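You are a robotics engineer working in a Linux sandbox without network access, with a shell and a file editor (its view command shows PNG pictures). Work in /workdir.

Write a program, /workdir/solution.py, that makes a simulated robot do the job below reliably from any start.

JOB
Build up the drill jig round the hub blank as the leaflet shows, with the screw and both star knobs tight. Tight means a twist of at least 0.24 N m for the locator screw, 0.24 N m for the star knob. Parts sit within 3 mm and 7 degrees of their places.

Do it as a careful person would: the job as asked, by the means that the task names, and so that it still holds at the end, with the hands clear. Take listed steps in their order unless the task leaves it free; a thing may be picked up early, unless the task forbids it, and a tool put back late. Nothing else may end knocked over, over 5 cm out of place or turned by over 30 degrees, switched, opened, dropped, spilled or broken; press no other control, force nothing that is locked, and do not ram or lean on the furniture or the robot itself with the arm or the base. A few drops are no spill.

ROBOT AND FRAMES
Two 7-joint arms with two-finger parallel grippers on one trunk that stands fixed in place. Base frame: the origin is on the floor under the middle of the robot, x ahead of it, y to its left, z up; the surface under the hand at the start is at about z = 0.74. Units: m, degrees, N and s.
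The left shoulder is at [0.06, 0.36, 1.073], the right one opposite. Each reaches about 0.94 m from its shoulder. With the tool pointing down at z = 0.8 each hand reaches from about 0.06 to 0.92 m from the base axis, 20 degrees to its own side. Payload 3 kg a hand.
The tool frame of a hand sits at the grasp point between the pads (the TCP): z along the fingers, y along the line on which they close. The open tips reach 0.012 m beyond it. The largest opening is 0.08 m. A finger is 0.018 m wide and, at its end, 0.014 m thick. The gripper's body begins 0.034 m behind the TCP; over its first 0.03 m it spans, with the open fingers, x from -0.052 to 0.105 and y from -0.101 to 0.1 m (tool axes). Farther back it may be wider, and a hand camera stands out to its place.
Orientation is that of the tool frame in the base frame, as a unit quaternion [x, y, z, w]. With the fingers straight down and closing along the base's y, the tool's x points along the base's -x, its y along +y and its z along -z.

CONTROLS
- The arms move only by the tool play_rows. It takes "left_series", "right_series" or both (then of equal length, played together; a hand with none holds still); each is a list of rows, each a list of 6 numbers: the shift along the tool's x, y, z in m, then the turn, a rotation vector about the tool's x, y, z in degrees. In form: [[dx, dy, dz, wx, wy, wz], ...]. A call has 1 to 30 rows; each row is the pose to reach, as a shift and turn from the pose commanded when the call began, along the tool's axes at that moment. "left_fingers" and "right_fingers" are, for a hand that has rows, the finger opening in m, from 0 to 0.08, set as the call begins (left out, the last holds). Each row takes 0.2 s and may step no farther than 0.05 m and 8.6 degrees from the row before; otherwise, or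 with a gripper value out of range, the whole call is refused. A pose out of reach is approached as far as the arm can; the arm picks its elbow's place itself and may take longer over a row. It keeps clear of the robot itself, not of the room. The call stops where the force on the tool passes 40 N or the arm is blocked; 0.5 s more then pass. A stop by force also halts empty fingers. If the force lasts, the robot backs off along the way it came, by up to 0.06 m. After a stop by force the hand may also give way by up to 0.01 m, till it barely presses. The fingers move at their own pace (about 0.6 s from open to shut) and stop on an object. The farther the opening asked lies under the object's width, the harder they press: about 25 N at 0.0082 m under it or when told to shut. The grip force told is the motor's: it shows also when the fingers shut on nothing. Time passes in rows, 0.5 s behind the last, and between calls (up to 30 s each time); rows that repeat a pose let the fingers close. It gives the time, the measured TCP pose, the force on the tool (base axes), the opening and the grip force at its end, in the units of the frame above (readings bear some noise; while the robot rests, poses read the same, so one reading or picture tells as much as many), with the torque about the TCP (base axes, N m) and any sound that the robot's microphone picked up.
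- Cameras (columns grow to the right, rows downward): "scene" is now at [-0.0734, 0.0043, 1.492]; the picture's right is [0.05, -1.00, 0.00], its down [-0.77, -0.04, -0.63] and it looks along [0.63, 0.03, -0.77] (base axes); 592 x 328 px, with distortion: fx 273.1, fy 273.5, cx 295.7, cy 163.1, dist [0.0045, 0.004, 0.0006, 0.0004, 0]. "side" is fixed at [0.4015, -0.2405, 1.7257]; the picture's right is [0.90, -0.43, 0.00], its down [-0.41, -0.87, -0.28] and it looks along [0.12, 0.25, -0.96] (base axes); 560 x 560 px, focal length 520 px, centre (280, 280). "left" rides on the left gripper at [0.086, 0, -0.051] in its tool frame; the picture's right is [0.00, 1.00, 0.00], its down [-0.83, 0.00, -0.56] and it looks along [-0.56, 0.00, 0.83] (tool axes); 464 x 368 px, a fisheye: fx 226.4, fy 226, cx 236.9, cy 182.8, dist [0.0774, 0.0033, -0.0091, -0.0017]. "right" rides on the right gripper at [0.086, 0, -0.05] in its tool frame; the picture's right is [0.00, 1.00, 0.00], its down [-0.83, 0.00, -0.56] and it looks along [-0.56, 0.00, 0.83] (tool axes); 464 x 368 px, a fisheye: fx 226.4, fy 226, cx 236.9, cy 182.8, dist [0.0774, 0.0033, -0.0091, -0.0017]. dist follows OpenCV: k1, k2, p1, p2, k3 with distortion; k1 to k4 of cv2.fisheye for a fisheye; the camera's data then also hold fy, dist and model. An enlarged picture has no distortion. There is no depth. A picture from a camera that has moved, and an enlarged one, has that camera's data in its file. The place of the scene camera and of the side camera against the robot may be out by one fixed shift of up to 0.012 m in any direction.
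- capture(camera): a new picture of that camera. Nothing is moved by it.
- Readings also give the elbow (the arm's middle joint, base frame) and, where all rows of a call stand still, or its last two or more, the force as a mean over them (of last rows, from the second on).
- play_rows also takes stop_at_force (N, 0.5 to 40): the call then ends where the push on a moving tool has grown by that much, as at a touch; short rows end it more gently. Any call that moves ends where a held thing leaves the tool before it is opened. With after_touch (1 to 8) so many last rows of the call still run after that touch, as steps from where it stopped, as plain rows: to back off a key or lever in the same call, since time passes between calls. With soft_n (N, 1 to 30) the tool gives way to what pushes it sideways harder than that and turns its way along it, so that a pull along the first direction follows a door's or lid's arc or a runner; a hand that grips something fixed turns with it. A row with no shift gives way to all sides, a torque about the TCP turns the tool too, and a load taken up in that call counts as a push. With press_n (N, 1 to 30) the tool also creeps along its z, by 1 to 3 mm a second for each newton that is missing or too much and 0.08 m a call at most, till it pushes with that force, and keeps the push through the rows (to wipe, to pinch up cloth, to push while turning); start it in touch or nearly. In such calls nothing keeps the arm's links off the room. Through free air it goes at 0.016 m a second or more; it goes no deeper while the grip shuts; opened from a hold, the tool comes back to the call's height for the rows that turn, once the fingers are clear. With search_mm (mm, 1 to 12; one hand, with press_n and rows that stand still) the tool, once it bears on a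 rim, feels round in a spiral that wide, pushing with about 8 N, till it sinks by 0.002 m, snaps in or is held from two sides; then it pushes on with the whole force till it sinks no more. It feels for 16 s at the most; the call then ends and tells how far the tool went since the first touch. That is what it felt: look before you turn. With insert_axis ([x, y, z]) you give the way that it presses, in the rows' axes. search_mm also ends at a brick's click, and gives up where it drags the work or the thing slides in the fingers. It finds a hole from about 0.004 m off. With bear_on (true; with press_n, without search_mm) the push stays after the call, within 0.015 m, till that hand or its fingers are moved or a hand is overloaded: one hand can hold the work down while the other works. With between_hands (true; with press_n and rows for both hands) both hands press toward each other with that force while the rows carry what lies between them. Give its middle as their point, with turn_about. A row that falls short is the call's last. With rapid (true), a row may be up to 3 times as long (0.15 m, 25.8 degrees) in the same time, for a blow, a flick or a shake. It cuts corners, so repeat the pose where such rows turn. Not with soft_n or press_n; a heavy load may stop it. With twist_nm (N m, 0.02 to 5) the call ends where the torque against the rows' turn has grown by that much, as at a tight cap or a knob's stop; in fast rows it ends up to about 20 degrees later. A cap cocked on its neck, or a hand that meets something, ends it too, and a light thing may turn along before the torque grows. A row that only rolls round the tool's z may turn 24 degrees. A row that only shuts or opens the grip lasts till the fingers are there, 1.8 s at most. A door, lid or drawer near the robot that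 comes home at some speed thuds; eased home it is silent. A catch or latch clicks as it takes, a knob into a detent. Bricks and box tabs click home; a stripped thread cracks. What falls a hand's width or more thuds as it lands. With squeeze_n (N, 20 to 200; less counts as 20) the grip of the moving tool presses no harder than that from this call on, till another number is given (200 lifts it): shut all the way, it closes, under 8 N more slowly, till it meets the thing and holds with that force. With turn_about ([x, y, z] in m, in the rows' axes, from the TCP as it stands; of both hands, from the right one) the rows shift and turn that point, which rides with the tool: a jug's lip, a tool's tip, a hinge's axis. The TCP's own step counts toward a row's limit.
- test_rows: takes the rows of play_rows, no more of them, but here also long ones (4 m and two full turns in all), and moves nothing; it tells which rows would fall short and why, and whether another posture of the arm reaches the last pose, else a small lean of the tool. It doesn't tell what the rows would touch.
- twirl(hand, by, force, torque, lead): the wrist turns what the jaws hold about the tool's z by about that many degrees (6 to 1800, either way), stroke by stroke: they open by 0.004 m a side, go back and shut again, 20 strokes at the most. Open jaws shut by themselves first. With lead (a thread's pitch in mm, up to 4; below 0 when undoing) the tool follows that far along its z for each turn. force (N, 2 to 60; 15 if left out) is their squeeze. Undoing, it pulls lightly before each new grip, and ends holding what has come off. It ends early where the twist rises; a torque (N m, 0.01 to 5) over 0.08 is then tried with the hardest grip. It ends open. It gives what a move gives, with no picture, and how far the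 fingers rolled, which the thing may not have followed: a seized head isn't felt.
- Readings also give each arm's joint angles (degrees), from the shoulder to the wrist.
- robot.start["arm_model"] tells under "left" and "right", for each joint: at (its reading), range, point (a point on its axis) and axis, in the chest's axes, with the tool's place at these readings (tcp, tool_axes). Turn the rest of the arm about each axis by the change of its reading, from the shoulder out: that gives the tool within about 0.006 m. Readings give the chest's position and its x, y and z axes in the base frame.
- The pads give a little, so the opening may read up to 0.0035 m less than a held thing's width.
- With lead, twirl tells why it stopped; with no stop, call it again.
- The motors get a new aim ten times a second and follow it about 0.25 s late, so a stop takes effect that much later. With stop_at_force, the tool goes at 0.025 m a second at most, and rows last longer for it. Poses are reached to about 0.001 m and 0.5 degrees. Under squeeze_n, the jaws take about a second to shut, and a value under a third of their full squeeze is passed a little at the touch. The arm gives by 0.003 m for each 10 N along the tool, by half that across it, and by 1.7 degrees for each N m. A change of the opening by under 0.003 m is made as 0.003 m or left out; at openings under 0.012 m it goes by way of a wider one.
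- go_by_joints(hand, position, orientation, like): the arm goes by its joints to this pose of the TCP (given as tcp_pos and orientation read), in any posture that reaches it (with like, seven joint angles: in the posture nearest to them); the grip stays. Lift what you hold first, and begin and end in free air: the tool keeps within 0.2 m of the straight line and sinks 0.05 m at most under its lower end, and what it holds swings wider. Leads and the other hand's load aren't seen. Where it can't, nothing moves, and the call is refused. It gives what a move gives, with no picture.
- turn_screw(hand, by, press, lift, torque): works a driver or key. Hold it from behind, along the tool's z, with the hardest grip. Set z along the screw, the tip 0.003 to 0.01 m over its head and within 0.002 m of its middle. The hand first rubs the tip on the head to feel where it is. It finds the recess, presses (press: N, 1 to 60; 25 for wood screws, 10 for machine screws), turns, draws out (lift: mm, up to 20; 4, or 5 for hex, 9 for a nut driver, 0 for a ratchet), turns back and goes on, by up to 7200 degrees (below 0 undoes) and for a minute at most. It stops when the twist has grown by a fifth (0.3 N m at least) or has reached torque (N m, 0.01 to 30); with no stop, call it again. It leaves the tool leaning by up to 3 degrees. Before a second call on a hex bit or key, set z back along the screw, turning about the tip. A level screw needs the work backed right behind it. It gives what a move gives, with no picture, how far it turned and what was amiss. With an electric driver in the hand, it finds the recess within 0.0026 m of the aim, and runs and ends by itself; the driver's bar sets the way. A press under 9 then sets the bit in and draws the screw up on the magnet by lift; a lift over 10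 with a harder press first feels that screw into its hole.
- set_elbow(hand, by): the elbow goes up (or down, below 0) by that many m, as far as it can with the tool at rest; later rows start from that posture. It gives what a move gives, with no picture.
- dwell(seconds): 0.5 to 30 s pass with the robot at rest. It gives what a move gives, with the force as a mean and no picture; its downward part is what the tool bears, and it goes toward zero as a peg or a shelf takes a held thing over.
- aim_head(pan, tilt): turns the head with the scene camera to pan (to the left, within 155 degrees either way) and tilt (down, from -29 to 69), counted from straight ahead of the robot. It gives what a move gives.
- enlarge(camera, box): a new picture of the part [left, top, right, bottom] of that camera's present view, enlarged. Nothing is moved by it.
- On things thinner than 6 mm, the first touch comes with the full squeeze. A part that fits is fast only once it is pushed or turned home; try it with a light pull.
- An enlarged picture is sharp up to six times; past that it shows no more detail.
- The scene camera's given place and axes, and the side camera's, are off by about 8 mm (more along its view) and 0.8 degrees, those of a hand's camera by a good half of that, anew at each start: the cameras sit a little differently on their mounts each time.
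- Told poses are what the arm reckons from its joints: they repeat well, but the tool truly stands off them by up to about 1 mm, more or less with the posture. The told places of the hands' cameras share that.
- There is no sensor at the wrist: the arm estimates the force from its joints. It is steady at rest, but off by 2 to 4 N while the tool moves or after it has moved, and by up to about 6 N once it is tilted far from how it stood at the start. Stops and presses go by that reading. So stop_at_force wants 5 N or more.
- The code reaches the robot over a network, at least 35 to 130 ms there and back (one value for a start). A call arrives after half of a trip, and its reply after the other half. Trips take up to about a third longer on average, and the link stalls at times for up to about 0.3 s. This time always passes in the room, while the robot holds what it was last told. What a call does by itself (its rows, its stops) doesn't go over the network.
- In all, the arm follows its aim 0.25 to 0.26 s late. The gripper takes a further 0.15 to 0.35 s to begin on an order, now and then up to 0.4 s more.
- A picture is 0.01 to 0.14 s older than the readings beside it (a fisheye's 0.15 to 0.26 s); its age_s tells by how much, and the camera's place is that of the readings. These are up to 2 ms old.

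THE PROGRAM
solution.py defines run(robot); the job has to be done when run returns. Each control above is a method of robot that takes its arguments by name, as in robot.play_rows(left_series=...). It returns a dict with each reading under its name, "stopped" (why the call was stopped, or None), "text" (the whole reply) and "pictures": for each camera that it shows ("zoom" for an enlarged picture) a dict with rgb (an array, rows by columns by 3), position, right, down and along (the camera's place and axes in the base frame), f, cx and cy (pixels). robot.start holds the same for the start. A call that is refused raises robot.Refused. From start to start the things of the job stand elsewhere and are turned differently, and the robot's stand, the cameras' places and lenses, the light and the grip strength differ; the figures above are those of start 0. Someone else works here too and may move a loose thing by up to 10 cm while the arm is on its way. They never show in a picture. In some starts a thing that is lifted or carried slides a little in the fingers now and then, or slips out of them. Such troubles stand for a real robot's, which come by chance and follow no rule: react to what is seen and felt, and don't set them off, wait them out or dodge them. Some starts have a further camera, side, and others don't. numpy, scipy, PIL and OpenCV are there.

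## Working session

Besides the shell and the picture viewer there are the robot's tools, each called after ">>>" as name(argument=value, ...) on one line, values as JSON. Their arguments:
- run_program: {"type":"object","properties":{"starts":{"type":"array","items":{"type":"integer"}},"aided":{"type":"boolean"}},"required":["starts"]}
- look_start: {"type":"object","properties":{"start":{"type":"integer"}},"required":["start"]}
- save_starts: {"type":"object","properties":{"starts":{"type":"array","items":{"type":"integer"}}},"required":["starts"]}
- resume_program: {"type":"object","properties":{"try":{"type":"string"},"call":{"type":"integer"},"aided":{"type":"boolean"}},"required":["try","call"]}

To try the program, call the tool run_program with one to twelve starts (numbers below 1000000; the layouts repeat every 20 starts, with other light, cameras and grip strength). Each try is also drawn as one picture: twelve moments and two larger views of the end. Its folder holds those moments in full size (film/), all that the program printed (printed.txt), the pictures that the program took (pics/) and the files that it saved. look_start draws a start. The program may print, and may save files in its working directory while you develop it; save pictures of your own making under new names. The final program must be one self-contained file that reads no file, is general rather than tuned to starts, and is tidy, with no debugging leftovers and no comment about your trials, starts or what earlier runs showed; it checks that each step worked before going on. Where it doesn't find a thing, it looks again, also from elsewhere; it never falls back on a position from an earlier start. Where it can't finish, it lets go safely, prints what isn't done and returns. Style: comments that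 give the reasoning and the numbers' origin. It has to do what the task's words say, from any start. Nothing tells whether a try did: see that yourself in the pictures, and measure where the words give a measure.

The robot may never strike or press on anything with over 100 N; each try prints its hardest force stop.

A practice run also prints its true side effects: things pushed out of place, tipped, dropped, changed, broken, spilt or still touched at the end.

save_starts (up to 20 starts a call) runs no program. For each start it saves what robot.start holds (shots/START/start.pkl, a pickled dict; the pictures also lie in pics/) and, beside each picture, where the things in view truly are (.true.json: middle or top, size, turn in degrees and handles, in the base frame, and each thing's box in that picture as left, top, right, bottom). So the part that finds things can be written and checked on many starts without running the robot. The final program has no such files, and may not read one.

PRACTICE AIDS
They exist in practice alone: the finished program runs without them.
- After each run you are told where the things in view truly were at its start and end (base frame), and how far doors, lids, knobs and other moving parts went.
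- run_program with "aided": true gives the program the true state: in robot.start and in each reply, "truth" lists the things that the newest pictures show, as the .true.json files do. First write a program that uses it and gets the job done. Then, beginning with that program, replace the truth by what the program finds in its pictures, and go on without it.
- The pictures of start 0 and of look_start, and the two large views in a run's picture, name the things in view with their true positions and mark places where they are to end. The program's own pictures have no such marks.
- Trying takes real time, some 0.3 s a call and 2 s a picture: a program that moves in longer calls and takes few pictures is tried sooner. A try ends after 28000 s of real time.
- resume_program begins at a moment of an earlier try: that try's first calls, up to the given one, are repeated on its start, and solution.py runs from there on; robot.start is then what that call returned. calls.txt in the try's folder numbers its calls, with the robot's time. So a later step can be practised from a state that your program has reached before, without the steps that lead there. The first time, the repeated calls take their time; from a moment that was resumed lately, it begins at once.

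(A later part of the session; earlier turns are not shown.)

```bash
cd /workdir && cat dev/core.py dev/main.py dev/mk.sh dev/mont.py dev/lg.sh; ls; ls runs
```

```text
import glob,pickle,sys
sys.path.insert(0,'/workdir/dev')
for _f in sorted(glob.glob('/workdir/src/*.py')): exec(compile(open(_f).read(),_f,'exec'))
from mont import mont
np.set_printoptions(suppress=True,linewidth=200,precision=4)
def draw(view,items,scale=1):
    im=cv2.resize(view.rgb,None,fx=scale,fy=scale,interpolation=cv2.INTER_CUBIC).copy()
    for shape,pose in items:
        for u in view.outline(shape,pose)[1]:
            cv2.circle(im,tuple(np.round(((u+0.5)*scale-0.5)*16).astype(int)),16,(0,255,0) if shape.paint!='steel' else (255,0,0),-1,cv2.LINE_AA,4)
    return im
def ortho(view,c,z,half,px):
    s=np.arange(-half,half,px); X,Y=np.meshgrid(-s,-s,indexing='ij')
    P=np.stack([c[0]+X,c[1]+Y,np.full_like(X,z)],-1)
    return sample(view.rgb,view.project(P))
def pack(v,tag=''):
    return dict(tag=tag,side=v.side,pic=dict(rgb=v.rgb,position=v.told.pos,right=v.told.axes[:,0],down=v.told.axes[:,1],along=v.told.axes[:,2],f=v.focal[0],fy=v.focal[1],cx=v.centre[0],cy=v.centre[1],dist=v.bend,model='fisheye' if v.bend is not None else None),tool=(v.tool.pos,v.tool.axes),opening=v.opening,mount=((v.told.inverse()@v.pose).pos,(v.told.inverse()@v.pose).axes))
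def unpack(d,mount=None):
    v=View(d['pic'],d.get('side','left'),mount or Pose(*d['mount']),Pose(*d['tool']),d['opening']); v.tag=d['tag']; return v
NOTES=[]
def note(tag,views,things,fit):
    """dev only: overlay pictures"""
    import os
    os.makedirs('ov',exist_ok=True)
    for v in views:
        n=len(NOTES); NOTES.append(pack(v,tag))
        NOTES[-1]['things']=[(t.shape.name,t.pose.pos,t.pose.axes) for t in things]
        NOTES[-1]['blockers']=[(t.shape.name,t.pose.pos,t.pose.axes) for t in v.blockers]
        pickle.dump(NOTES[-1],open(f'ov/{n:03d}.pkl','wb'))
        cv2.imwrite(f'ov/{n:03d}_{tag}.jpg',draw(v,things)[...,::-1])
        print(f'   [{n}] {tag} fit {fit:.2f}',[(t.pose.pos.round(4).tolist(),round(t.pose.yaw,1)) for t in things])
SHAPES={s.name:s for s in list(globals().values()) if isinstance(s,Shape)}
def layout_of(robot):
    T=pickle.load(open('/workdir/alltruth.pkl','rb'))
    now=np.array([t['centre'] for t in robot.start['truth']])
    return min(T,key=lambda k:np.linalg.norm(now[:,None]-np.array([t['centre'] for t in T[k]]),axis=2).min(1).sum()),T
def load_notes(run):
    out=[]
    for f in sorted(glob.glob(f'/workdir/runs/{run}/ov/*.pkl')):
        d=pickle.load(open(f,'rb')); v=unpack(d)
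        v.things=[Thing(SHAPES[n],Pose(p,a)) for n,p,a in d['things']]
        v.blockers=[Thing(SHAPES[n],Pose(p,a)) for n,p,a in d['blockers']]
        v.n=int(f[-7:-4]); out.append(v)
    return out
def bright(im,g=0.6): return (255*(im/255.)**g).astype(np.uint8)
class Timed:
    """dev only: real time per control, and the non-reading lines of replies"""
    def __init__(s,r): s.r=r; s.start=r.start; s.Refused=r.Refused; s.T={}; s.last=None
    def __getattr__(s,n):
        import time
        def f(**k):
            t=time.time(); rep=getattr(s.r,n)(**k); e=s.T.setdefault(n,[0,0]); e[0]+=1; e[1]+=time.time()-t
            if n in('twirl','turn_screw') or k.get('search_mm') or k.get('press_n') or (rep.get('stopped') and 'as much as was asked' not in rep['stopped']) or 'sound' in rep.get('text',''):
                import re
                print('   >>',n,rep.get('t'),rep.get('stopped'),'|',' / '.join(l for l in rep['text'].split('\n') if not re.match(r'(left_|right_|chest|t:|head pan)',l))[:700])
            if 'truth' in rep: s.last=rep['truth']
            return rep
        return f
def load_start(s):
    f=glob.glob(f'/workdir/runs/00[89]_start{100+s}/views.pkl')[0]
    return [unpack(d) for d in pickle.load(open(f,'rb'))]
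def load_cal(s):
    M=pickle.load(open('/workdir/dev/mounts.pkl','rb')); V=load_start(s)
    for v in V:
        side=v.tag.split()[0] if ' ' in v.tag else 'left'
        v.side=side; v.pose=v.told@Pose(*M[s,side][:2])
    return V,Pose(*M[s,'right'][2:])
def truth_things(s):
    T=pickle.load(open('/workdir/alltruth.pkl','rb'))
    return [Thing(SHAPES[t['name']],Pose([*t['centre'][:2],t['foot_top_z'][0]],spin(t['yaw']+(90 if t['name'] in('jig base','bush plate') else 0)))) for t in T[s%20]]
def found_things(s):
    return [Thing(SHAPES[n],Pose(p,a)) for n,p,a in pickle.load(open('/workdir/dev/found.pkl','rb'))[s]]
def dev_run(robot,body):
    """dev only: log to a file, overlay every match outside the surveys"""
    import time,traceback
    global match,identify
    out=sys.stdout; sys.stdout=open('log.txt','w',buffering=1); t0=time.time()
    robot=Timed(robot); m0,i0=match,identify; quiet=[0]; last=[None]
    def m(views,shape,pose,slack=0.3*MM):
        f=m0(views,shape,pose,slack)
        if not quiet[0] and views:
            note(sys._getframe(2 if sys._getframe(1).f_code.co_name=='locate' else 1).f_code.co_name,views[-1:],[Thing(shape,pose)],f)
        return f
    def i(views,*a,**k):
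        quiet[0]+=1
        pickle.dump([pack(v,'survey') for v in views],open(f'survey{len(NOTES):03d}.pkl','wb'))
        try: r=i0(views,*a,**k)
        finally: quiet[0]-=1
        print('   identified',[(t.shape.name[:9],*t.pose.pos.round(3).tolist()) for t in r]); return r
    match,identify=m,i
    try: body(robot)
    except Exception: traceback.print_exc(file=sys.stdout)
    print('real',time.time()-t0,robot.T)
    sys.stdout=out
    print(''.join(l for l in open('log.txt') if l.startswith(('trouble','Traceback','NOT','not done')))[:1200])
def run(robot):
    dev_run(robot,lambda r:Job(r).build())
# snapshot the sources into one dev file, so later edits do not disturb queued runs
cd /workdir; (cat src/*.py; grep -v "^for _f in sorted" dev/core.py; cat ${1:-dev/main.py}) > solution.py; python3 -c "exec(open('/workdir/solution.py').read())"
import sys
from PIL import Image, ImageDraw
import numpy as np
def mont(ims,cols,out,labels=None,size=None):
    ims=[Image.fromarray(i) if isinstance(i,np.ndarray) else (Image.open(i).convert('RGB') if isinstance(i,str) else i) for i in ims]
    if size: ims=[i.resize((size,int(size*i.size[1]/i.size[0])),Image.LANCZOS) for i in ims]
    w=max(i.size[0] for i in ims);h=max(i.size[1] for i in ims)
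    M=Image.new('RGB',(cols*w,-(-len(ims)//cols)*h))
    for k,i in enumerate(ims):
        M.paste(i,((k%cols)*w,(k//cols)*h))
        if labels: ImageDraw.Draw(M).text(((k%cols)*w+4,(k//cols)*h+4),str(labels[k]),fill=(255,255,0))
    M.save(out)
if __name__=='__main__':
    import os
    mont(sys.argv[3:],int(sys.argv[1]),'/tmp/m.png',[os.path.basename(a) for a in sys.argv[3:]],int(sys.argv[2]) or None)
grep -v -E "^(left|right)_|^chest" $1 | sed -e 's/np.float64//g; s/the force on the tool changed by as much as was asked; the commanded pose now lies on the row.s line, as far along as the tool got/TOUCH/; s/\(\.[0-9][0-9][0-9][0-9]\)[0-9]*/\1/g' | cut -c1-${2:-200}
alltruth.pkl
dev
pics
runs
shots
solution.py
src
start0
002_start0
003_start0
004_start0
005_start0
006_start0
006_start12
006_start27
007_start0
007_start4
007_start7
008_start100
008_start101
008_start102
008_start103
008_start104
008_start105
008_start106
008_start107
008_start108
008_start109
009_start110
009_start111
009_start112
009_start113
009_start114
009_start115
009_start116
009_start117
009_start118
009_start119
010_start200
010_start201
010_start205
010_start216
```

```bash
cd /workdir && cat src/10_head.py src/20_shapes.py
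```

```text
"""Builds up the hub drill jig as its leaflet shows.

Lengths are in metres and angles in degrees unless a name says otherwise.
"""
import itertools
from functools import cached_property

import cv2
import numpy as np
from scipy import ndimage
from scipy.optimize import least_squares
from scipy.spatial.transform import Rotation

MM = 0.001
TABLE = 0.74  # the bench top, as the task gives it
UP = np.array([0.0, 0.0, 1.0])
DOWN = np.diag([-1.0, 1.0, -1.0])  # the tool's axes: fingers down, closing along y


def turn(vector):
    """Matrix of a rotation vector given in degrees."""
    return Rotation.from_rotvec(vector, degrees=True).as_matrix()


def turn_vector(matrix):
    return Rotation.from_matrix(matrix).as_rotvec(degrees=True)


def spin(angle):
    return turn(UP * angle)


def length(vector):
    return np.linalg.norm(vector, axis=-1)


def unit(vector):
    return vector / np.maximum(length(vector), 1e-12)[..., None]


def swing(a, b):
    """The shortest rotation that takes direction a to direction b."""
    axis = np.cross(a, b)
    return turn(unit(axis) * np.degrees(np.arctan2(length(axis), a @ b)))


def heading(vector):
    return np.degrees(np.arctan2(vector[1], vector[0]))


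def wrap(angle, period=360.0):
    return (angle + period / 2) % period - period / 2


def grid(*axes):
    return np.stack(np.meshgrid(*axes, indexing="ij"), -1).reshape(-1, len(axes))


def steps(reach, step):
    """Evenly spaced values from -reach to reach."""
    count = int(round(reach / step))
    return np.arange(-count, count + 1) * step


class Pose:
    """Place and axes of a hand, a camera or a part."""

    def __init__(self, pos, axes=None):
        self.pos = np.array(pos, float)
        self.axes = np.eye(3) if axes is None else np.array(axes, float)

    def __matmul__(self, other):
        return Pose(self.out(other.pos), self.axes @ other.axes)

    def inverse(self):
        return Pose(-self.pos @ self.axes, self.axes.T)

    def out(self, points):
        return np.asarray(points) @ self.axes.T + self.pos

    def into(self, points):
        return (np.asarray(points) - self.pos) @ self.axes

    def moved(self, shift):
        return Pose(self.pos + shift, self.axes)

    def raised(self, height):
        return self.moved(UP * height)

    def at_height(self, z):
        return self.raised(z - self.pos[2])

    def matches(self, other, distance=MM, angle=0.5):
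        return length(self.pos - other.pos) < distance and length(turn_vector(self.axes @ other.axes.T)) < angle

    def nudged(self, step):
        """Shifted by step[:3] and turned about its origin by step[3:] (radians)."""
        return Pose(self.pos + step[:3], turn(np.degrees(step[3:])) @ self.axes)

    @property
    def axis(self):
        return self.axes[:, 2]

    @property
    def yaw(self):
        return heading(self.axes[:, 0])

    @property
    def tilt(self):
        return np.degrees(np.arccos(np.clip(self.axis[2], -1, 1)))


# ---------------------------------------------------------------------------
# Shapes. A shape gives the edges that a camera at `eye` sees of it, as points
# with tangents in its own frame: origin under its middle, z up when it stands.
# All sizes were measured in calibrated close-ups and are written in mm.
# ---------------------------------------------------------------------------

def loop(points):
    return points, unit(np.roll(points, -1, 0) - np.roll(points, 1, 0))


def ring(radius, height, centre=(0, 0), lobes=0.0):
    """A level circle, or with `lobes` the wavy rim of a six-pointed star."""
    count = int(np.clip(radius / MM * 5, 24, 72))
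    angle = np.arange(count) * 2 * np.pi / count
    reach = radius + lobes * np.cos(6 * angle)
    return loop(np.c_[centre[0] + reach * np.cos(angle), centre[1] + reach * np.sin(angle),
                      np.full(count, height)])


def line(start, end, spacing=1.5 * MM):
    start, end = np.array(start, float), np.array(end, float)
    count = int(np.clip(length(end - start) / spacing, 3, 24))
    share = (np.arange(count)[:, None] + 0.5) / count
    return start + share * (end - start), np.tile(unit(end - start), (count, 1))


def flanks(eye, radius, low, high, centre=(0, 0)):
    """The two lines that bound an upright cylinder against its background."""
    towards = eye[:2] - centre
    if length(towards) < 1.5 * radius:
        return []
    half = np.arccos(radius / length(towards))
    angles = np.radians(heading(towards)) + np.array([-half, half])
    feet = np.asarray(centre) + radius * np.c_[np.cos(angles), np.sin(angles)]
    return [line([*foot, low], [*foot, high]) for foot in feet]


def behind_cylinder(points, eye, radius, low, high, centre=(0, 0)):
    """Which points an upright cylinder hides; it is taken a little small to spare its own edges."""
    radius, low, high = radius - 0.3 * MM, low + 0.1 * MM, high - 0.1 * MM
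    ray = eye - points + 1e-9
    cuts = (np.array([low, high]) - points[:, 2:]) / ray[:, 2:]
    enter, leave = np.maximum(cuts.min(1), 0), np.minimum(cuts.max(1), 1)
    start, run = points[:, :2] - centre, ray[:, :2]
    nearest = np.clip(-(start * run).sum(1) / (run * run).sum(1), enter, leave)
    return (enter < leave) & (length(start + nearest[:, None] * run) < radius)


def behind_box(points, eye, low, high):
    ray = eye - points + 1e-9
    first, second = (low - points) / ray, (high - points) / ray
    enter = np.maximum(np.minimum(first, second).max(1), 0)
    return enter < np.minimum(np.maximum(first, second).min(1), 1)


def disc(radius, height, centre=(0, 0)):
    """Points all over a level disc, some 4 mm apart."""
    return np.vstack([ring(r, height, centre)[0] for r in np.arange(radius, 0, -4 * MM)])


class Shape:
    cylinders = ()  # (radius, from, to[, centre]) of what hides things behind it
    grip = width = 0.0  # the TCP's height over its foot, and the fingers' opening, when it is held
    grip_yaws = seat_yaws = np.arange(0, 360, 10)  # the ways the hand may be turned against it, and it in its seat
    pitches = (0, 10, -10, 20, -20, 30, -30)  # the ways the hand may lean about its closing line
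    lobes = 0.0
    search_yaws = (0,)  # the turns at which it looks different

    @property
    def opening(self):
        """The fingers' opening that leaves 5 mm on each side of it."""
        return self.width + 3 * self.lobes + 10 * MM

    @property
    def blob_height(self):
        """The height of the middle of its painted patch in a picture."""
        return 0.6 * self.height

    def skin(self):
        """Points on what a hand coming from above could touch."""
        return np.vstack([disc(radius, high, *centre) for radius, _, high, *centre in self.cylinders])

    def hides(self, points, eye):
        hidden = np.zeros(len(points), bool)
        for cylinder in self.cylinders:
            hidden |= behind_cylinder(points, eye, *cylinder)
        return hidden

    def edges(self, eye):
        points, tangents = (np.concatenate(column) for column in zip(*self.curves(eye)))
        seen = ~self.hides(points, eye)
        return points[seen], tangents[seen]


class Turned(Shape):
    """A stack of cylinders (radius, from, to) with circular edges (radius, height)."""

    def __init__(self, name, paint, grip, width, stack, rings, lobes=0.0):
        self.name, self.paint, self.lobes = name, paint, lobes * MM
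        self.grip, self.width = grip * MM, width * MM
        if lobes:
            self.grip_yaws = np.arange(0, 360, 60)  # two lobes on each pad
            self.search_yaws = np.arange(0, 60, 10)
        self.stack = np.array(stack) * MM
        self.height = self.stack[-1, 2]
        widest = self.stack[:, 0].max()
        self.radius = widest + self.lobes
        self.rings = [ring(r, h, lobes=self.lobes * (r > 0.8 * widest)) for r, h in np.array(rings) * MM]
        self.cylinders = [(r - self.lobes * (r == widest) / 2, low, high) for r, low, high in self.stack]
        self.smooth = [row for row in self.stack if not (lobes and row[0] == widest)]

    def curves(self, eye):
        return self.rings + [flank for row in self.smooth for flank in flanks(eye, *row)]


def level(radius, angle, height=0.0):
    return np.array([radius * np.cos(np.radians(angle)), radius * np.sin(np.radians(angle)), height])


class Base(Shape):
    """The jig's base; its x points from the recess to the single rear hole, the studs lie on y."""
    name, paint = "jig base", "steel"
    half = np.array([55, 90]) * MM
    height, stud_top, stud_radius = 20 * MM, 86.4 * MM, 5 * MM
    holes = [level(36 * MM, angle, 20 * MM) for angle in (0, 120, 240)]
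    studs = [level(72 * MM, angle) for angle in (90, -90)]
    cylinders = [(5 * MM, 20 * MM, 86 * MM, stud[:2]) for stud in studs]

    def curves(self, eye):
        corners = [np.r_[self.half * signs, self.height] for signs in ((1, 1), (1, -1), (-1, -1), (-1, 1))]
        curves = [line(a, b) for a, b in zip(corners, corners[1:] + corners[:1])]
        curves += [ring(12.6 * MM, self.height)]
        curves += [ring(4.3 * MM, self.height, hole[:2]) for hole in self.holes]
        for stud in self.studs:
            curves += flanks(eye, self.stud_radius, self.height, self.stud_top - 14 * MM, stud[:2])
            curves += [ring(4.1 * MM, self.stud_top, stud[:2])]
        return curves

    def skin(self):
        top = grid(steps(self.half[0], 5 * MM), steps(self.half[1], 5 * MM), [self.height])
        return np.vstack([top, super().skin()])


class Plate(Shape):
    """The bush plate: a rhombus with round corners, long along y, with a handle in its middle."""
    name, paint = "bush plate", "red"
    thickness, height, radius, grip, width = np.array([12, 37, 87, 30, 20]) * MM
    grip_yaws = seat_yaws = np.array([0, 180])  # so that the hand's camera sees both stud holes
    search_yaws = np.arange(0, 180, 4)
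    blob_height = thickness
    large_holes = [level(35 * MM, angle, 12 * MM) for angle in (135, -45)]
    small_holes = [level(35 * MM, angle, 12 * MM) for angle in (45, -135)]
    cylinders = [(9 * MM, 12 * MM, 26 * MM), (10 * MM, 26 * MM, 36 * MM)]

    def __init__(self):
        # The rim is the hull of three circles: its reach in a direction is the largest of theirs.
        angle = np.radians(np.arange(0, 360, 2))
        self.normals = np.c_[np.cos(angle), np.sin(angle)]
        circles = np.array([(0, 72, 15), (0, -72, 15), (0, 0, 52)]) * MM
        reaches = self.normals @ circles[:, :2].T + circles[:, 2]
        self.reach, touched = reaches.max(1), circles[reaches.argmax(1)]
        hull = touched[:, :2] + touched[:, 2:] * self.normals
        hull = np.vstack([hull, hull[:1]])
        run = np.r_[0, np.cumsum(length(np.diff(hull, axis=0)))]
        even = np.linspace(0, run[-1], 120, endpoint=False)
        self.rim = np.c_[np.interp(even, run, hull[:, 0]), np.interp(even, run, hull[:, 1])]

    def curves(self, eye):
        curves = [loop(np.c_[self.rim, np.full(len(self.rim), self.thickness)])]
        for holes, radius in ((self.large_holes, 8.7), (self.small_holes, 6.7), (Base.studs, 5.8)):
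            curves += [ring(radius * MM, self.thickness, hole[:2]) for hole in holes]
        return curves + flanks(eye, *self.cylinders[1])

    def skin(self):
        top = np.vstack([self.rim * share for share in np.arange(1, 0.2, -0.1)])
        return np.vstack([np.c_[top, np.full(len(top), self.thickness)], super().skin()])

    def hides(self, points, eye):
        hidden = super().hides(points, eye)
        for height in (0, self.thickness - 0.1 * MM):
            share = (height - points[:, 2]) / (eye[2] - points[:, 2])
            crossing = points[:, :2] + share[:, None] * (eye - points)[:, :2]
            hidden |= (share > 0) & (crossing @ self.normals.T < self.reach).all(1)
        return hidden


class Key(Shape):
    """The hex key, standing on its tip: a shaft under a T-handle with round edges that lies along x."""
    name, paint = "hex key", "yellow"
    height, radius, grip, width, rounding = np.array([114, 36, 108, 16, 4]) * MM
    half = np.array([35.5, 7.9, 9.4]) * MM  # of the handle
    grip_yaws, pitches = np.array([0, 180]), (0,)
    search_yaws = np.arange(0, 180, 6)
    blob_height = height - half[2]
    tip = 2 * MM  # its height when the key stands in its block

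    def curves(self, eye):
        curves = flanks(eye, 3.1 * MM, self.tip, 80 * MM)
        for angle in range(0, 360, 60):  # the sides of the six-sided tip that face the camera
            if level(1, angle + 30) @ eye > 0:
                curves.append(line(*(level(3.46 * MM, a, self.tip) for a in (angle, angle + 60)), 0.3 * MM))
        middle = UP * (self.height - self.half[2])
        core = self.half - self.rounding
        for along, first, second in (np.roll(np.eye(3), k, 0) for k in range(3)):
            for a, b in itertools.product((first, -first), (second, -second)):
                edge = middle + (a + b) * core
                out = unit(np.cross(along, eye - edge))
                out *= np.sign(out @ a)
                if out @ b > 0:  # only then does this round edge bound the handle against its background
                    edge = edge + out * self.rounding
                    curves.append(line(edge - along * core, edge + along * core))
        return curves

    def hides(self, points, eye):
        middle, inner = UP * (self.height - self.half[2]), self.half - 0.5 * self.rounding
        return behind_box(points, eye, middle - inner, middle + inner)

    def skin(self):
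        return grid(steps(self.half[0], 4 * MM), steps(self.half[1], 4 * MM), [self.height])


# The open tips reach 12 mm past the TCP; each grip height leaves them 1 to 4 mm over the
# surface below the gripped stretch once the part is in place.
BASE, PLATE, KEY = Base(), Plate(), Key()
LOCATOR = Turned("centre locator", "steel", 24, 24, [(12, 0, 24.3), (10.1, 24.3, 27)],
                 [(12, 1), (12, 24.3), (10.1, 27), (4.4, 27), (4.4, 0)])
SCREW = Turned("locator screw", "black", 49.5, 13, [(4, 0, 35), (9, 35, 35.6), (6.5, 35.6, 42.6)],
               [(4, 0.7), (9, 35.3), (6.4, 42.6), (3.8, 42.6)])
BUTTON = Turned("rest button", "blue", 23, 18, [(3.9, 0, 9), (9, 9, 17), (8, 17, 18.6)],
                [(3.7, 0.4), (9, 9), (8, 18.6)])
HUB = Turned("hub blank", "steel", 25, 40, [(46, 0, 9.8), (20, 9.8, 28)],
             [(46, 0.5), (46, 9.8), (20.2, 9.8), (20.1, 28), (12.4, 28), (12.4, 0)])
SLEEVE = Turned("spacer sleeve", "steel", 39, 22, [(11, 0, 41), (10.2, 41, 42)],
                [(11, 1), (11, 41), (10.2, 42), (5.4, 42), (5.4, 0)])
KNOB = Turned("star knob", "black", 23, 31, [(10, 0, 9.5), (16, 9.5, 22.6)],
              [(10.1, 0.3), (15.9, 9.5), (15.5, 22.6), (5.3, 22.6), (5.3, 0)], lobes=2)
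LARGE_BUSH = Turned("large drill bush", "black", 25.5, 22, [(7.9, 0, 12), (10.9, 12, 22)],
                    [(7.4, 0.7), (10.9, 12), (10.9, 22), (4.5, 22), (4.5, 0)])
SMALL_BUSH = Turned("small drill bush", "brass", 25.5, 18, [(5.9, 0, 12), (8.9, 12, 22)],
                    [(5.6, 0.9), (8.9, 12), (8.9, 22), (2.5, 22), (2.5, 0)])
```

```bash
cd /workdir && ls start0/pics pics shots | head -60; ls runs/010_start200 runs/010_start200/film; sh dev/lg.sh runs/010_start200/log.txt 260 | head -120
```

```text
pics:

shots:
0
1
10
11
12
13
14
15
16
17
18
19
2
3
4
5
6
7
8
9

start0/pics:
000_left.json
000_left.png
000_right.json
000_right.png
000_scene.json
000_scene.png
000_side.json
000_side.png
runs/010_start200:
calls.txt
film
film.png
log.txt
ov
pics
printed.txt
solution.py
survey014.pkl
survey116.pkl
survey140.pkl

runs/010_start200/film:
00_0s.png
01_30s.png
02_58s.png
03_83s.png
04_140s.png
05_236s.png
06_411s.png
07_555s.png
08_684s.png
09_907s.png
10_1214s.png
11_1429s.png
   [0] find_jig fit 0.76 [([0.6338, 0.0141, 0.7337], (-0.0))]
   [1] find_jig fit 0.58 [([0.6338, 0.0141, 0.7337], (180.0))]
   [2] calibrate fit 0.78 [([0.6423, 0.0088, 0.7347], (0.3))]
   [3] calibrate fit 0.80 [([0.6386, 0.0181, 0.7342], (0.3))]
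   [4] calibrate fit 0.85 [([0.6281, 0.0145, 0.7349], (0.3))]
   [5] calibrate fit 0.75 [([0.6352, 0.0205, 0.7368], (0.2))]
   [6] calibrate fit 0.90 [([0.6342, 0.0165, 0.7327], (0.3))]
   [7] calibrate fit 0.75 [([0.6423, 0.0152, 0.7345], (0.3))]
right camera calibrated to 0.22 mm
   [8] calibrate fit 0.85 [([0.633, 0.0124, 0.734], (-0.0))]
   [9] calibrate fit 0.85 [([0.6364, 0.0133, 0.7339], (-0.1))]
   [10] calibrate fit 0.92 [([0.6381, 0.0097, 0.7339], (-0.0))]
   [11] calibrate fit 0.88 [([0.6375, 0.0105, 0.7335], (-0.0))]
   [12] calibrate fit 0.93 [([0.6376, 0.0139, 0.7349], (-0.3))]
   [13] calibrate fit 0.80 [([0.6355, 0.0141, 0.7338], (-0.1))]
left camera calibrated to 0.12 mm
   identified [('bush plat', 0.433, 0.18, 0.738), ('hub blank', 0.663, 0.191, 0.738), ('hex key', 0.47, -0.165, 0.741), ('small dri', 0.39, -0.001, 0.74), ('small dri', 0.438, -0.022, 0.739), ('rest butt', 0.521, 0.129, 0.74), ('rest butt', 0.375, -0.044, 0.74
found 16 of 16 loose things
== centre locator
   pick left cost 0.0 at [0.5225 0.0372 0.7385] yaw -80 pitch 0
   [14] pick fit 0.70 [([0.5226, 0.0378, 0.7385], (-0.0))]
   [15] pick fit 0.56 [([0.5233, 0.0374, 0.7384], (-0.0))]
   [16] pick fit 0.69 [([0.523, 0.0379, 0.7388], (-0.0))]
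   [17] see_held fit 0.67 [([0.6368, 0.0109, 0.8138], (19.7))]
   [18] see_held fit 0.69 [([0.6367, 0.0109, 0.814], (19.7))]
   held [-0.1552  0.7893 24.114 ] 0.1 0.67 | slid [-0.0856  0.7651 23.8921] 0.5 0.69 was [ 0.2098  0.     24.3723] 0.0237
   [19] see_jig fit 0.87 [([0.6354, 0.0112, 0.739], (0.0))]
   [20] see_held fit 0.57 [([0.6357, 0.0111, 0.7669], (20.4))]
   [21] see_held fit 0.57 [([0.6356, 0.0111, 0.767], (20.3))]
   held [-0.2015  0.9235 24.1655] 0.3 0.57 | slid [-0.1951  0.8909 24.0782] 0.6 0.57 was [-0.1552  0.7893 24.114 ] 0.0237
   [22] see_jig fit 0.80 [([0.6354, 0.0112, 0.739], (0.0))]
   down [ 0.6229  0.1047 -0.2659] [0.5 0.7 5.1]
   [23] see_jig fit 0.86 [([0.6356, 0.0113, 0.7389], (-0.0))]
   [24] check_seat fit 0.64 [([0.6356, 0.0117, 0.7555], (-0.0))]
   seat [-0.0207  0.4078 -0.4321] 0.5 0.64
== locator screw
   pick left cost 2.2 at [0.7552 0.0802 0.7403] yaw -10 pitch 0
   [25] pick fit 0.74 [([0.7549, 0.0808, 0.7402], (-0.0))]
   [26] pick fit 0.75 [([0.7566, 0.081, 0.7391], (-0.0))]
   [27] pick fit 0.73 [([0.7558, 0.0817, 0.7398], (-0.0))]
   [28] see_held fit 0.61 [([0.6352, 0.0111, 0.8379], (-69.8))]
   [29] see_held fit 0.67 [([0.635, 0.0108, 0.8376], (-69.8))]
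   held [ 0.3265 -0.0243 49.7783] 0.6 0.61 | slid [ 0.1312 -0.2674 50.1435] 2.1 0.67 was [ 0.2843  0.     49.7742] 0.0115
   [30] see_jig fit 0.81 [([0.6357, 0.0108, 0.7548], (-0.0))]
   [31] see_held fit 0.77 [([0.6353, 0.011, 0.7904], (-69.7))]
   [32] see_held fit 0.69 [([0.6343, 0.0185, 0.7913], (-69.6))]
   held [ 0.4884 -0.2563 49.8956] 0.5 0.77 | slid [ 8.0834  0.0656 49.0552] 9.6 0.69 was [ 0.3265 -0.0243 49.7783] 0.0115
   [33] see_jig fit 0.75 [([0.6356, 0.011, 0.7553], (-0.0))]
   down [-0.4527 -0.3209  0.5637] [ 0.8  0.9 -1.1]
   >> twirl 235.5 None | fingers rolled: 411.0 / strokes: 10
   twirl [0.635  0.0103 0.8022] [-0.06, -0.32, -0.09]
   >> twirl 299.4 None | fingers rolled: 421.0 / strokes: 9
   twirl [0.6349 0.0107 0.8014] [-0.05, -0.2, -0.27]
   >> twirl 363.4 None | fingers rolled: 418.0 / strokes: 10
   twirl [0.6349 0.0109 0.8007] [0.02, -0.15, -0.21]
   >> twirl 389.1 the twist at the wrist rose to the torque asked for | fingers rolled: 146.0 / strokes: 5 / stopped: the twist at the wrist rose to the torque asked for
   twirl [0.635  0.0107 0.8003] [-0.05, -0.34, -0.13]
   turned to [-0.7527  0.0791  3.3637]
   [34] see_jig fit 0.74 [([0.6348, 0.0112, 0.7556], (-0.0))]
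   [35] check_seat fit 0.83 [([0.6344, 0.0108, 0.7473], (-0.0))]
   seat [-0.4645 -0.4002 -0.0812] 0.4 0.83
   pick left cost 0.0 at [ 0.4703 -0.1648  0.7407] yaw -95 pitch 0
   [36] pick fit 0.85 [([0.4697, -0.1636, 0.7407], (87.0))]
   [37] pick fit 0.56 [([0.4693, -0.1657, 0.739], (87.3))]
   [38] pick fit 0.60 [([0.4696, -0.1649, 0.738], (87.2))]
   [39] see_held fit 0.30 [([0.6349, 0.0116, 0.8442], (99.5))]
   [40] see_held fit 0.80 [([0.6409, -0.0211, 0.8447], (99.8))]
   held [  1.499   -0.0323 107.3581] 0.2 0.3 | slid [-31.6988   0.0063 106.9355] 18.3 0.8 was [  1.5172   0.     107.3772] 0.0152
   [41] see_jig fit 0.70 [([0.635, 0.0114, 0.7552], (-0.0))]
   [42] see_held fit 0.71 [([0.6344, 0.0116, 0.7971], (100.1))]
   [43] see_held fit 0.62 [([0.6353, 0.0058, 0.7965], (100.6))]
   held [-31.6347   0.141  106.9021] 0.4 0.71 | slid [-37.3936   0.0082 105.5795] 3.2 0.62 was [-31.6988   0.0063 106.9355] 0.0152
   [44] see_jig fit 0.54 [([0.635, 0.0115, 0.7555], (-0.0))]
   >> turn_screw 472.1 the bit has left its recess | turned: 378.0 / stopped: the bit has left its recess
   key [  3.2403  24.722  -38.0109] [-0.13, -0.26, -0.11] 160.5399
   [45] see_held fit 0.65 [([0.4683, -0.1636, 0.7936], (87.6))]
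   [46] see_held fit 0.82 [([0.4695, -0.1296, 0.7951], (87.2))]
   held [-31.5474   0.257  106.9442] 0.4 0.65 | slid [  1.1959  -0.0816 116.1697] 18.0 0.82 was [-31.6347   0.141  106.9021] 0.0152
   down [ 0.287  -0.5475 -0.1373] [0.3 1.7 0.2]
== rest button
   pick right cost 0.0 at [ 0.3753 -0.0437  0.7399] yaw 90 pitch 0
   [47] pick fit 0.70 [([0.3756, -0.0432, 0.7399], (-0.0))]
   [48] pick fit 0.71 [([0.3757, -0.0438, 0.7408], (-0.0))]
   [49] pick fit 0.66 [([0.376, -0.0438, 0.7406], (-0.0))]
   [50] see_held fit 0.18 [([0.6718, 0.0118, 0.8129], (89.6))]
   [51] see_held fit 0.63 [([0.6729, 0.0119, 0.8102], (89.5))]
   held [-0.4487 -0.4048 23.8564] 0.3 0.18 | slid [ 0.7512 -0.4739 26.5805] 2.8 0.63 was [-0.3945  0.     23.8799] 0.0163
   [52] see_jig fit 0.81 [([0.6352, 0.0115, 0.7399], (-0.1))]
   [53] see_held fit 0.67 [([0.6709, 0.011, 0.7683], (89.9))]
   [54] see_held fit 0.70 [([0.6708, 0.0111, 0.7684], (89.9))]
   held [ 0.7559 -0.3969 26.5661] 0.3 0.67 | slid [ 0.627  -0.5543 26.4278] 1.6 0.7 was [ 0.7512 -0.4739 26.5805] 0.0163
   [55] see_jig fit 0.83 [([0.6352, 0.0116, 0.7399], (-0.1))]
   down [0.6451 0.3805 0.6596] [-1.4  0.8  2.9]
   [56] see_jig fit 0.93 [([0.6358, 0.0119, 0.7412], (-0.2))]
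   [57] check_seat fit 0.59 [([0.6716, 0.0119, 0.7517], (-0.2))]
   seat [-0.1792  0.1278 -0.5636] 0.3 0.59
== rest button
   pick left cost 0.0 at [0.5207 0.1288 0.7397] yaw -70 pitch 0
   [58] pick fit 0.81 [([0.5208, 0.1293, 0.7397], (0.0))]
   [59] pick fit 0.72 [([0.5209, 0.1298, 0.7404], (-0.0))]
   [60] pick fit 0.74 [([0.5212, 0.1295, 0.7401], (-0.0))]
   [61] see_held fit 0.64 [([0.6182, 0.043, 0.8159], (-0.4))]
   [62] see_held fit 0.66 [([0.6181, 0.0427, 0.8155], (-0.4))]
   held [-0.1731  0.7982 23.7317] 0.2 0.64 | slid [-0.4252  0.5614 24.0877] 1.2 0.66 was [-0.3617  0.     23.2554] 0.0166
   [63] see_jig fit 0.82 [([0.6354, 0.011, 0.7392], (0.0))]
   [64] see_held fit 0.64 [([0.6174, 0.0422, 0.7677], (0.1))]
   [65] see_held fit 0.66 [([0.6173, 0.0421, 0.7676], (0.1))]
   held [-0.3264  0.6782 23.7451] 0.1 0.64 | slid [-0.3167  0.6051 23.7868] 0.6 0.66 was [-0.1731  0.7982 23.7317] 0.0166
   [66] see_jig fit 0.82 [([0.6355, 0.0109, 0.739], (-0.0))]
   down [0.1119 0.1836 1.0118] [-0.4 -1.1  1.3]
   [67] see_jig fit 0.69 [([0.6355, 0.0108, 0.7388], (-0.1))]
   [68] check_seat fit 0.73 [([0.6178, 0.0415, 0.7503], (-0.1))]
   seat [ 0.2567 -0.5284  0.5637] 0.6 0.73
== rest button
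   pick left cost 0.2 at [ 0.4785 -0.0465  0.7393] yaw -80 pitch 0
   [69] pick fit 0.80 [([0.4787, -0.0462, 0.7393], (-0.0))]
   [70] pick fit 0.74 [([0.4787, -0.0454, 0.7403], (-0.0))]
   [71] pick fit 0.76 [([0.4788, -0.046, 0.7398], (-0.0))]
   [72] see_held fit 0.63 [([0.6178, -0.0198, 0.8145], (149.7))]
   [73] see_held fit 0.60 [([0.6182, -0.0181, 0.8138], (149.8))]
```

View /workdir/start0/pics/000_scene.png

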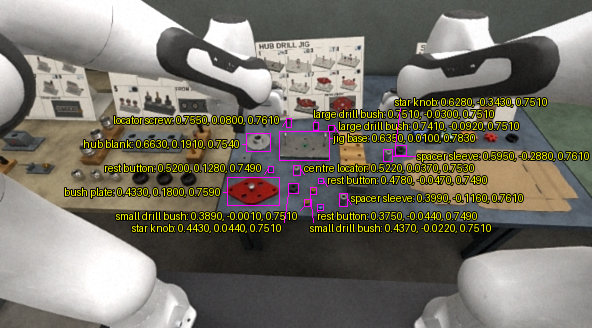

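View /workdir/runs/010_start200/film.png

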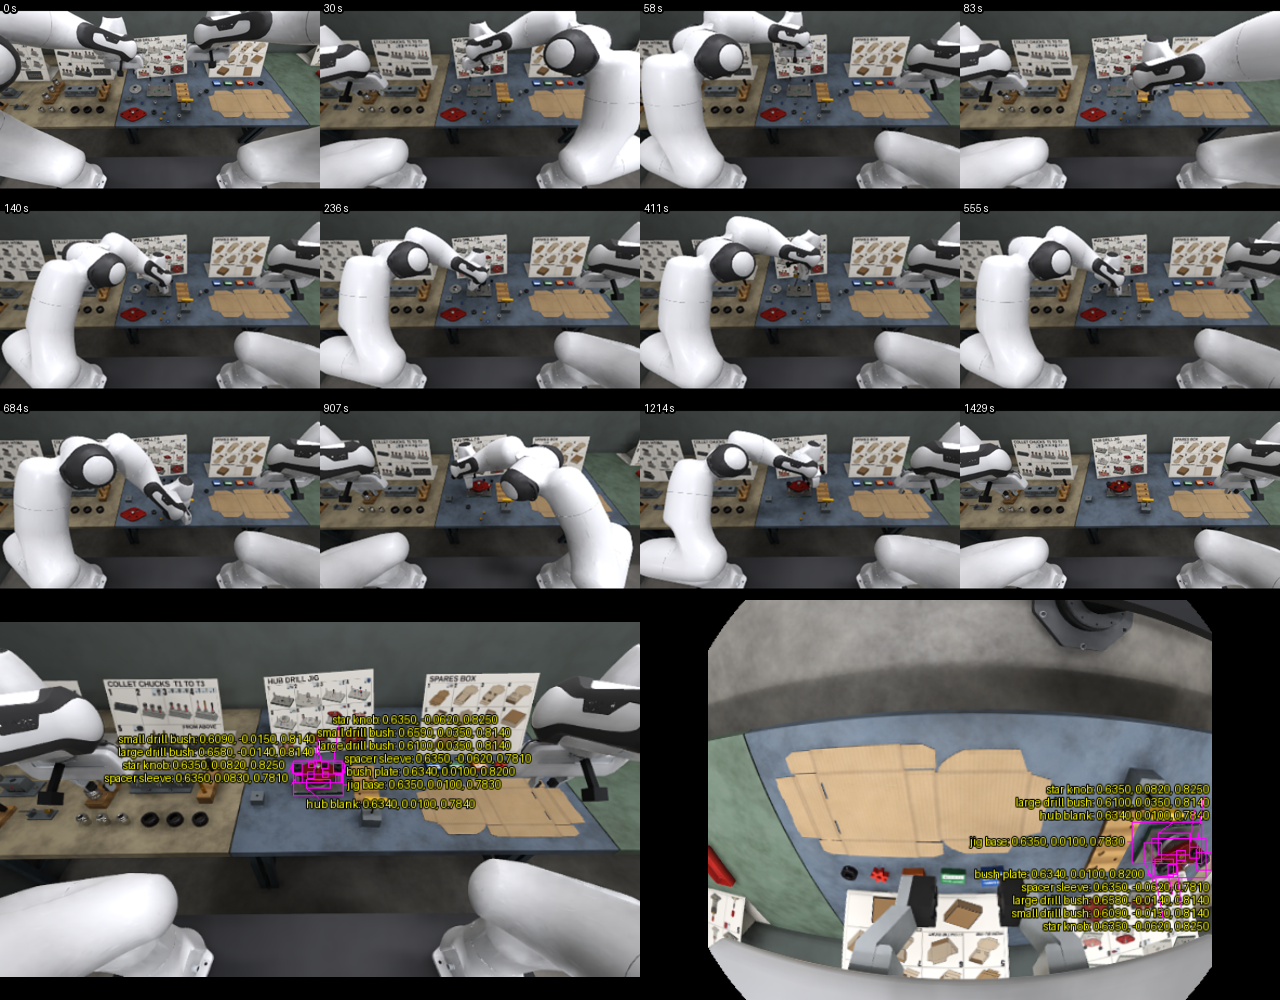

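```bash
cd /workdir && sh dev/lg.sh runs/010_start201/log.txt 220 | sed -n '/174\]/,$p' | head -40;  grep -n "" runs/010_start201/log.txt | grep -E "pick (left|right)|trouble|identified|found" | cut -c1-400 | tail -30; ls runs/010_start201/ov/*.jpg | tail -12
```

```text
   [174] pick fit 0.62 [([0.4766, -0.1112, 0.7403], (-0.0))]
trouble: the hand met something on its way to the large drill bush
   pick right cost 0.1 at [ 0.4766 -0.111   0.7406] yaw 80 pitch 0
   [175] pick fit 0.11 [([0.4677, -0.1063, 0.7406], (-0.0))]
trouble: the large drill bush is not where it was
   identified [('small dri', 0.639, -0.266, 0.741), ('small dri', 0.867, -0.243, 0.739), ('large dri', 0.477, -0.113, 0.741)]
found 3 of 4 loose things
   pick right cost 0.1 at [ 0.4765 -0.1125  0.7406] yaw 80 pitch 0
   [176] pick fit 0.08 [([0.4711, -0.1033, 0.7406], (-0.0))]
trouble: the large drill bush is not where it was
   identified [('small dri', 0.639, -0.266, 0.741), ('large dri', 0.477, -0.111, 0.739), ('small dri', 0.867, -0.243, 0.739)]
found 3 of 4 loose things
   pick right cost 0.1 at [ 0.477  -0.1115  0.739 ] yaw 80 pitch 0
   [177] pick fit 0.10 [([0.4677, -0.1052, 0.739], (-0.0))]
trouble: the large drill bush is not where it was
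   identified [('small dri', 0.639, -0.266, 0.741), ('small dri', 0.867, -0.243, 0.74), ('large dri', 0.476, -0.11, 0.742)]
found 3 of 4 loose things
   pick right cost 0.1 at [ 0.4762 -0.1098  0.7421] yaw 80 pitch 0
   [178] pick fit 0.09 [([0.4668, -0.1105, 0.7421], (0.0))]
trouble: the large drill bush is not where it was
Traceback (most recent call last):
  File "solution.py", line 1425, in dev_run
    try: body(robot)
         ~~~~^^^^^^^
  File "solution.py", line 1431, in <lambda>
    dev_run(robot,lambda r:Job(r).build())
                           ~~~~~~~~~~~~^^
  File "solution.py", line 1331, in build
    self.attempt(self.fit, step)
    ~~~~~~~~~~~~^^^^^^^^^^^^^^^^
  File "solution.py", line 1318, in attempt
    return action(*arguments)
  File "solution.py", line 1269, in fit
    arm = self.fetch(shape)
  File "solution.py", line 1191, in fetch
    self.pick(arm, part, tool)
    ~~~~~~~~~^^^^^^^^^^^^^^^^^
  File "solution.py", line 1115, in pick
    raise Trouble(f"the {shape.name} is not where it was")
<run_path>.Trouble: the large drill bush is not where it was
160:   pick left cost 7.2 at [0.8014 0.0682 0.7406] yaw -50 pitch 10
167:   pick left cost 0.0 at [0.6951 0.2002 0.7405] yaw -60 pitch 0
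184:   pick right cost 7.5 at [ 0.8019 -0.0686  0.7389] yaw 20 pitch 10
191:   pick right cost 0.0 at [ 0.4542 -0.3189  0.7407] yaw 50 pitch 0
194:trouble: the spacer sleeve is not where it was
195:   identified [('small dri', 0.639, -0.266, 0.742), ('large dri', 0.476, -0.112, 0.74), ('spacer sl', 0.463, -0.257, 0.741), ('star knob', 0.531, -0.287, 0.74), ('star knob', 0.518, -0.009, 0.74), ('small dri', 0.866, -0.243, 0.74), ('large dri', 0.435, 0.001, 0.741)]
196:found 7 of 9 loose things
197:   pick right cost 0.0 at [ 0.4629 -0.2569  0.7406] yaw 60 pitch 0
214:   identified [('bush plat', 0.498, 0.147, 0.74), ('large dri', 0.435, 0.001, 0.74), ('star knob', 0.53, -0.287, 0.741), ('star knob', 0.518, -0.009, 0.741), ('small dri', 0.639, -0.266, 0.741), ('large dri', 0.477, -0.112, 0.74), ('small dri', 0.866, -0.243, 0.74)]
215:found 7 of 8 loose things
216:   pick left cost 1.1 at [0.4975 0.1473 0.7399] yaw -3 pitch 0
235:   pick right cost 0.2 at [ 0.5298 -0.2865  0.7408] yaw 63 pitch 0
259:   pick right cost 0.4 at [ 0.5176 -0.0091  0.7411] yaw 60 pitch 0
283:   pick right cost 0.0 at [0.4354 0.0014 0.7401] yaw 90 pitch 0
300:   pick left cost 0.1 at [ 0.477  -0.1116  0.7403] yaw -90 pitch 0
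302:trouble: the hand met something on its way to the large drill bush
303:   pick right cost 0.1 at [ 0.4766 -0.111   0.7406] yaw 80 pitch 0
305:trouble: the large drill bush is not where it was
306:   identified [('small dri', 0.639, -0.266, 0.741), ('small dri', 0.867, -0.243, 0.739), ('large dri', 0.477, -0.113, 0.741)]
307:found 3 of 4 loose things
308:   pick right cost 0.1 at [ 0.4765 -0.1125  0.7406] yaw 80 pitch 0
310:trouble: the large drill bush is not where it was
311:   identified [('small dri', 0.639, -0.266, 0.741), ('large dri', 0.477, -0.111, 0.739), ('small dri', 0.867, -0.243, 0.739)]
312:found 3 of 4 loose things
313:   pick right cost 0.1 at [ 0.477  -0.1115  0.739 ] yaw 80 pitch 0
315:trouble: the large drill bush is not where it was
316:   identified [('small dri', 0.639, -0.266, 0.741), ('small dri', 0.867, -0.243, 0.74), ('large dri', 0.476, -0.11, 0.742)]
317:found 3 of 4 loose things
318:   pick right cost 0.1 at [ 0.4762 -0.1098  0.7421] yaw 80 pitch 0
320:trouble: the large drill bush is not where it was
runs/010_start201/ov/167_see_held.jpg
runs/010_start201/ov/168_see_jig.jpg
runs/010_start201/ov/169_see_held.jpg
runs/010_start201/ov/170_see_held.jpg
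runs/010_start201/ov/171_see_jig.jpg
runs/010_start201/ov/172_see_jig.jpg
runs/010_start201/ov/173_check_seat.jpg
runs/010_start201/ov/174_pick.jpg
runs/010_start201/ov/175_pick.jpg
runs/010_start201/ov/176_pick.jpg
runs/010_start201/ov/177_pick.jpg
runs/010_start201/ov/178_pick.jpg
```

```bash
cd /workdir && python3 dev/mont.py 3 400 runs/010_start201/ov/17[4-8]*.jpg runs/010_start201/film/11*.png
```

```text
(no output)
```

View /tmp/m.png

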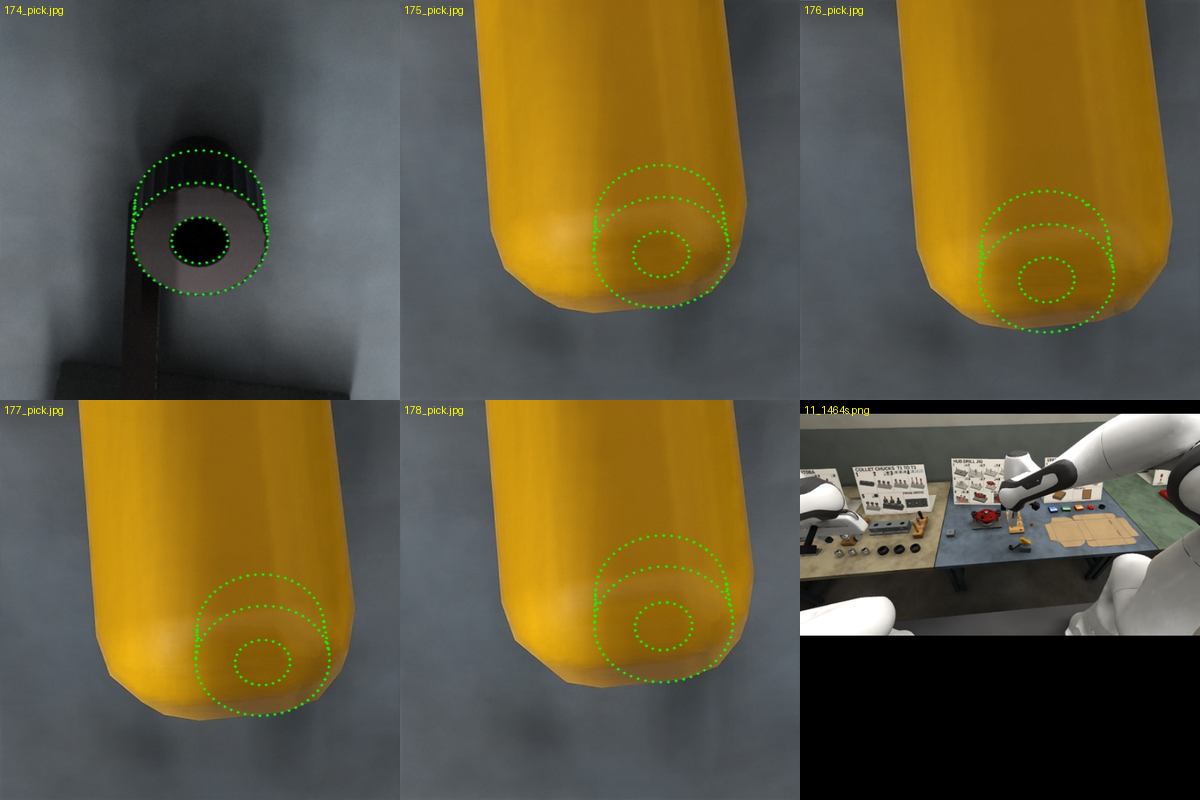

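```bash
cd /workdir && sh dev/lg.sh runs/010_start216/log.txt 260 | tail -42 | head -16; tail -12 runs/010_start216/calls.txt | cut -c1-420; grep -h "twirl" runs/007_start0/log.txt runs/007_start0/printed.txt 2>/dev/null| cut -c1-200 | head -8; grep -h ">> twirl" runs/010_start205/log.txt | cut -c1-150
```

```text
   pick left cost 6.9 at [0.6819 0.1026 0.7423] yaw -181 pitch 10
Traceback (most recent call last):
  File "solution.py", line 1425, in dev_run
    try: body(robot)
         ~~~~^^^^^^^
  File "solution.py", line 1431, in <lambda>
    dev_run(robot,lambda r:Job(r).build())
                           ~~~~~~~~~~~~^^
  File "solution.py", line 1331, in build
    self.attempt(self.fit, step)
    ~~~~~~~~~~~~^^^^^^^^^^^^^^^^
  File "solution.py", line 1318, in attempt
    return action(*arguments)
  File "solution.py", line 1269, in fit
    arm = self.fetch(shape)
  File "solution.py", line 1191, in fetch
350 982.1 s enlarge
351 982.9 s play_rows
352 984.8 s play_rows
353 984.9 s enlarge
354 985.8 s play_rows
355 987.6 s play_rows
356 987.7 s enlarge
357 988.4 s play_rows
358 990.4 s play_rows
359 990.4 s enlarge
360 999.8 s play_rows
361 1001.0 s play_rows
   twirl t: 100.8
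   [15] twirl fit 0.00 []
   >> twirl 237.8 None | fingers rolled: 589.0 / strokes: 9
   >> twirl 302.3 None | fingers rolled: 479.0 / strokes: 10
   >> twirl 363.8 None | fingers rolled: 356.0 / strokes: 10
   >> twirl 375.7 the twist at the wrist rose to the torque asked for | fingers rolled: 2.0 / strokes: 2 / stopped: the twist at the wrist rose to the
   >> twirl 868.3 None | fingers rolled: 1080.0 / strokes: 7
   >> twirl 934.1 None | fingers rolled: 890.0 / strokes: 6
   >> twirl 970.8 the twist at the wrist rose to the torque asked for | fingers rolled: 209.0 / strokes: 4 / stopped: the twist at the wrist rose to t
   >> twirl 1113.0 None | fingers rolled: 1070.0 / strokes: 7
   >> twirl 1178.8 None | fingers rolled: 900.0 / strokes: 6
   >> twirl 1215.0 the twist at the wrist rose to the torque asked for | fingers rolled: 209.0 / strokes: 4 / stopped: the twist at the wrist rose to 
```

```bash
cd /workdir && ls runs/010_start216/ov/*.jpg | tail -3; python3 dev/mont.py 4 330 runs/010_start200/ov/03[6-8]*.jpg runs/010_start200/ov/046*.jpg $(ls runs/010_start216/ov/*.jpg | tail -2) runs/010_start216/film/11*.png runs/010_start205/ov/046*.jpg
```

```text
runs/010_start216/ov/144_check_seat.jpg
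runs/010_start216/ov/145_pick.jpg
runs/010_start216/ov/146_pick.jpg
```

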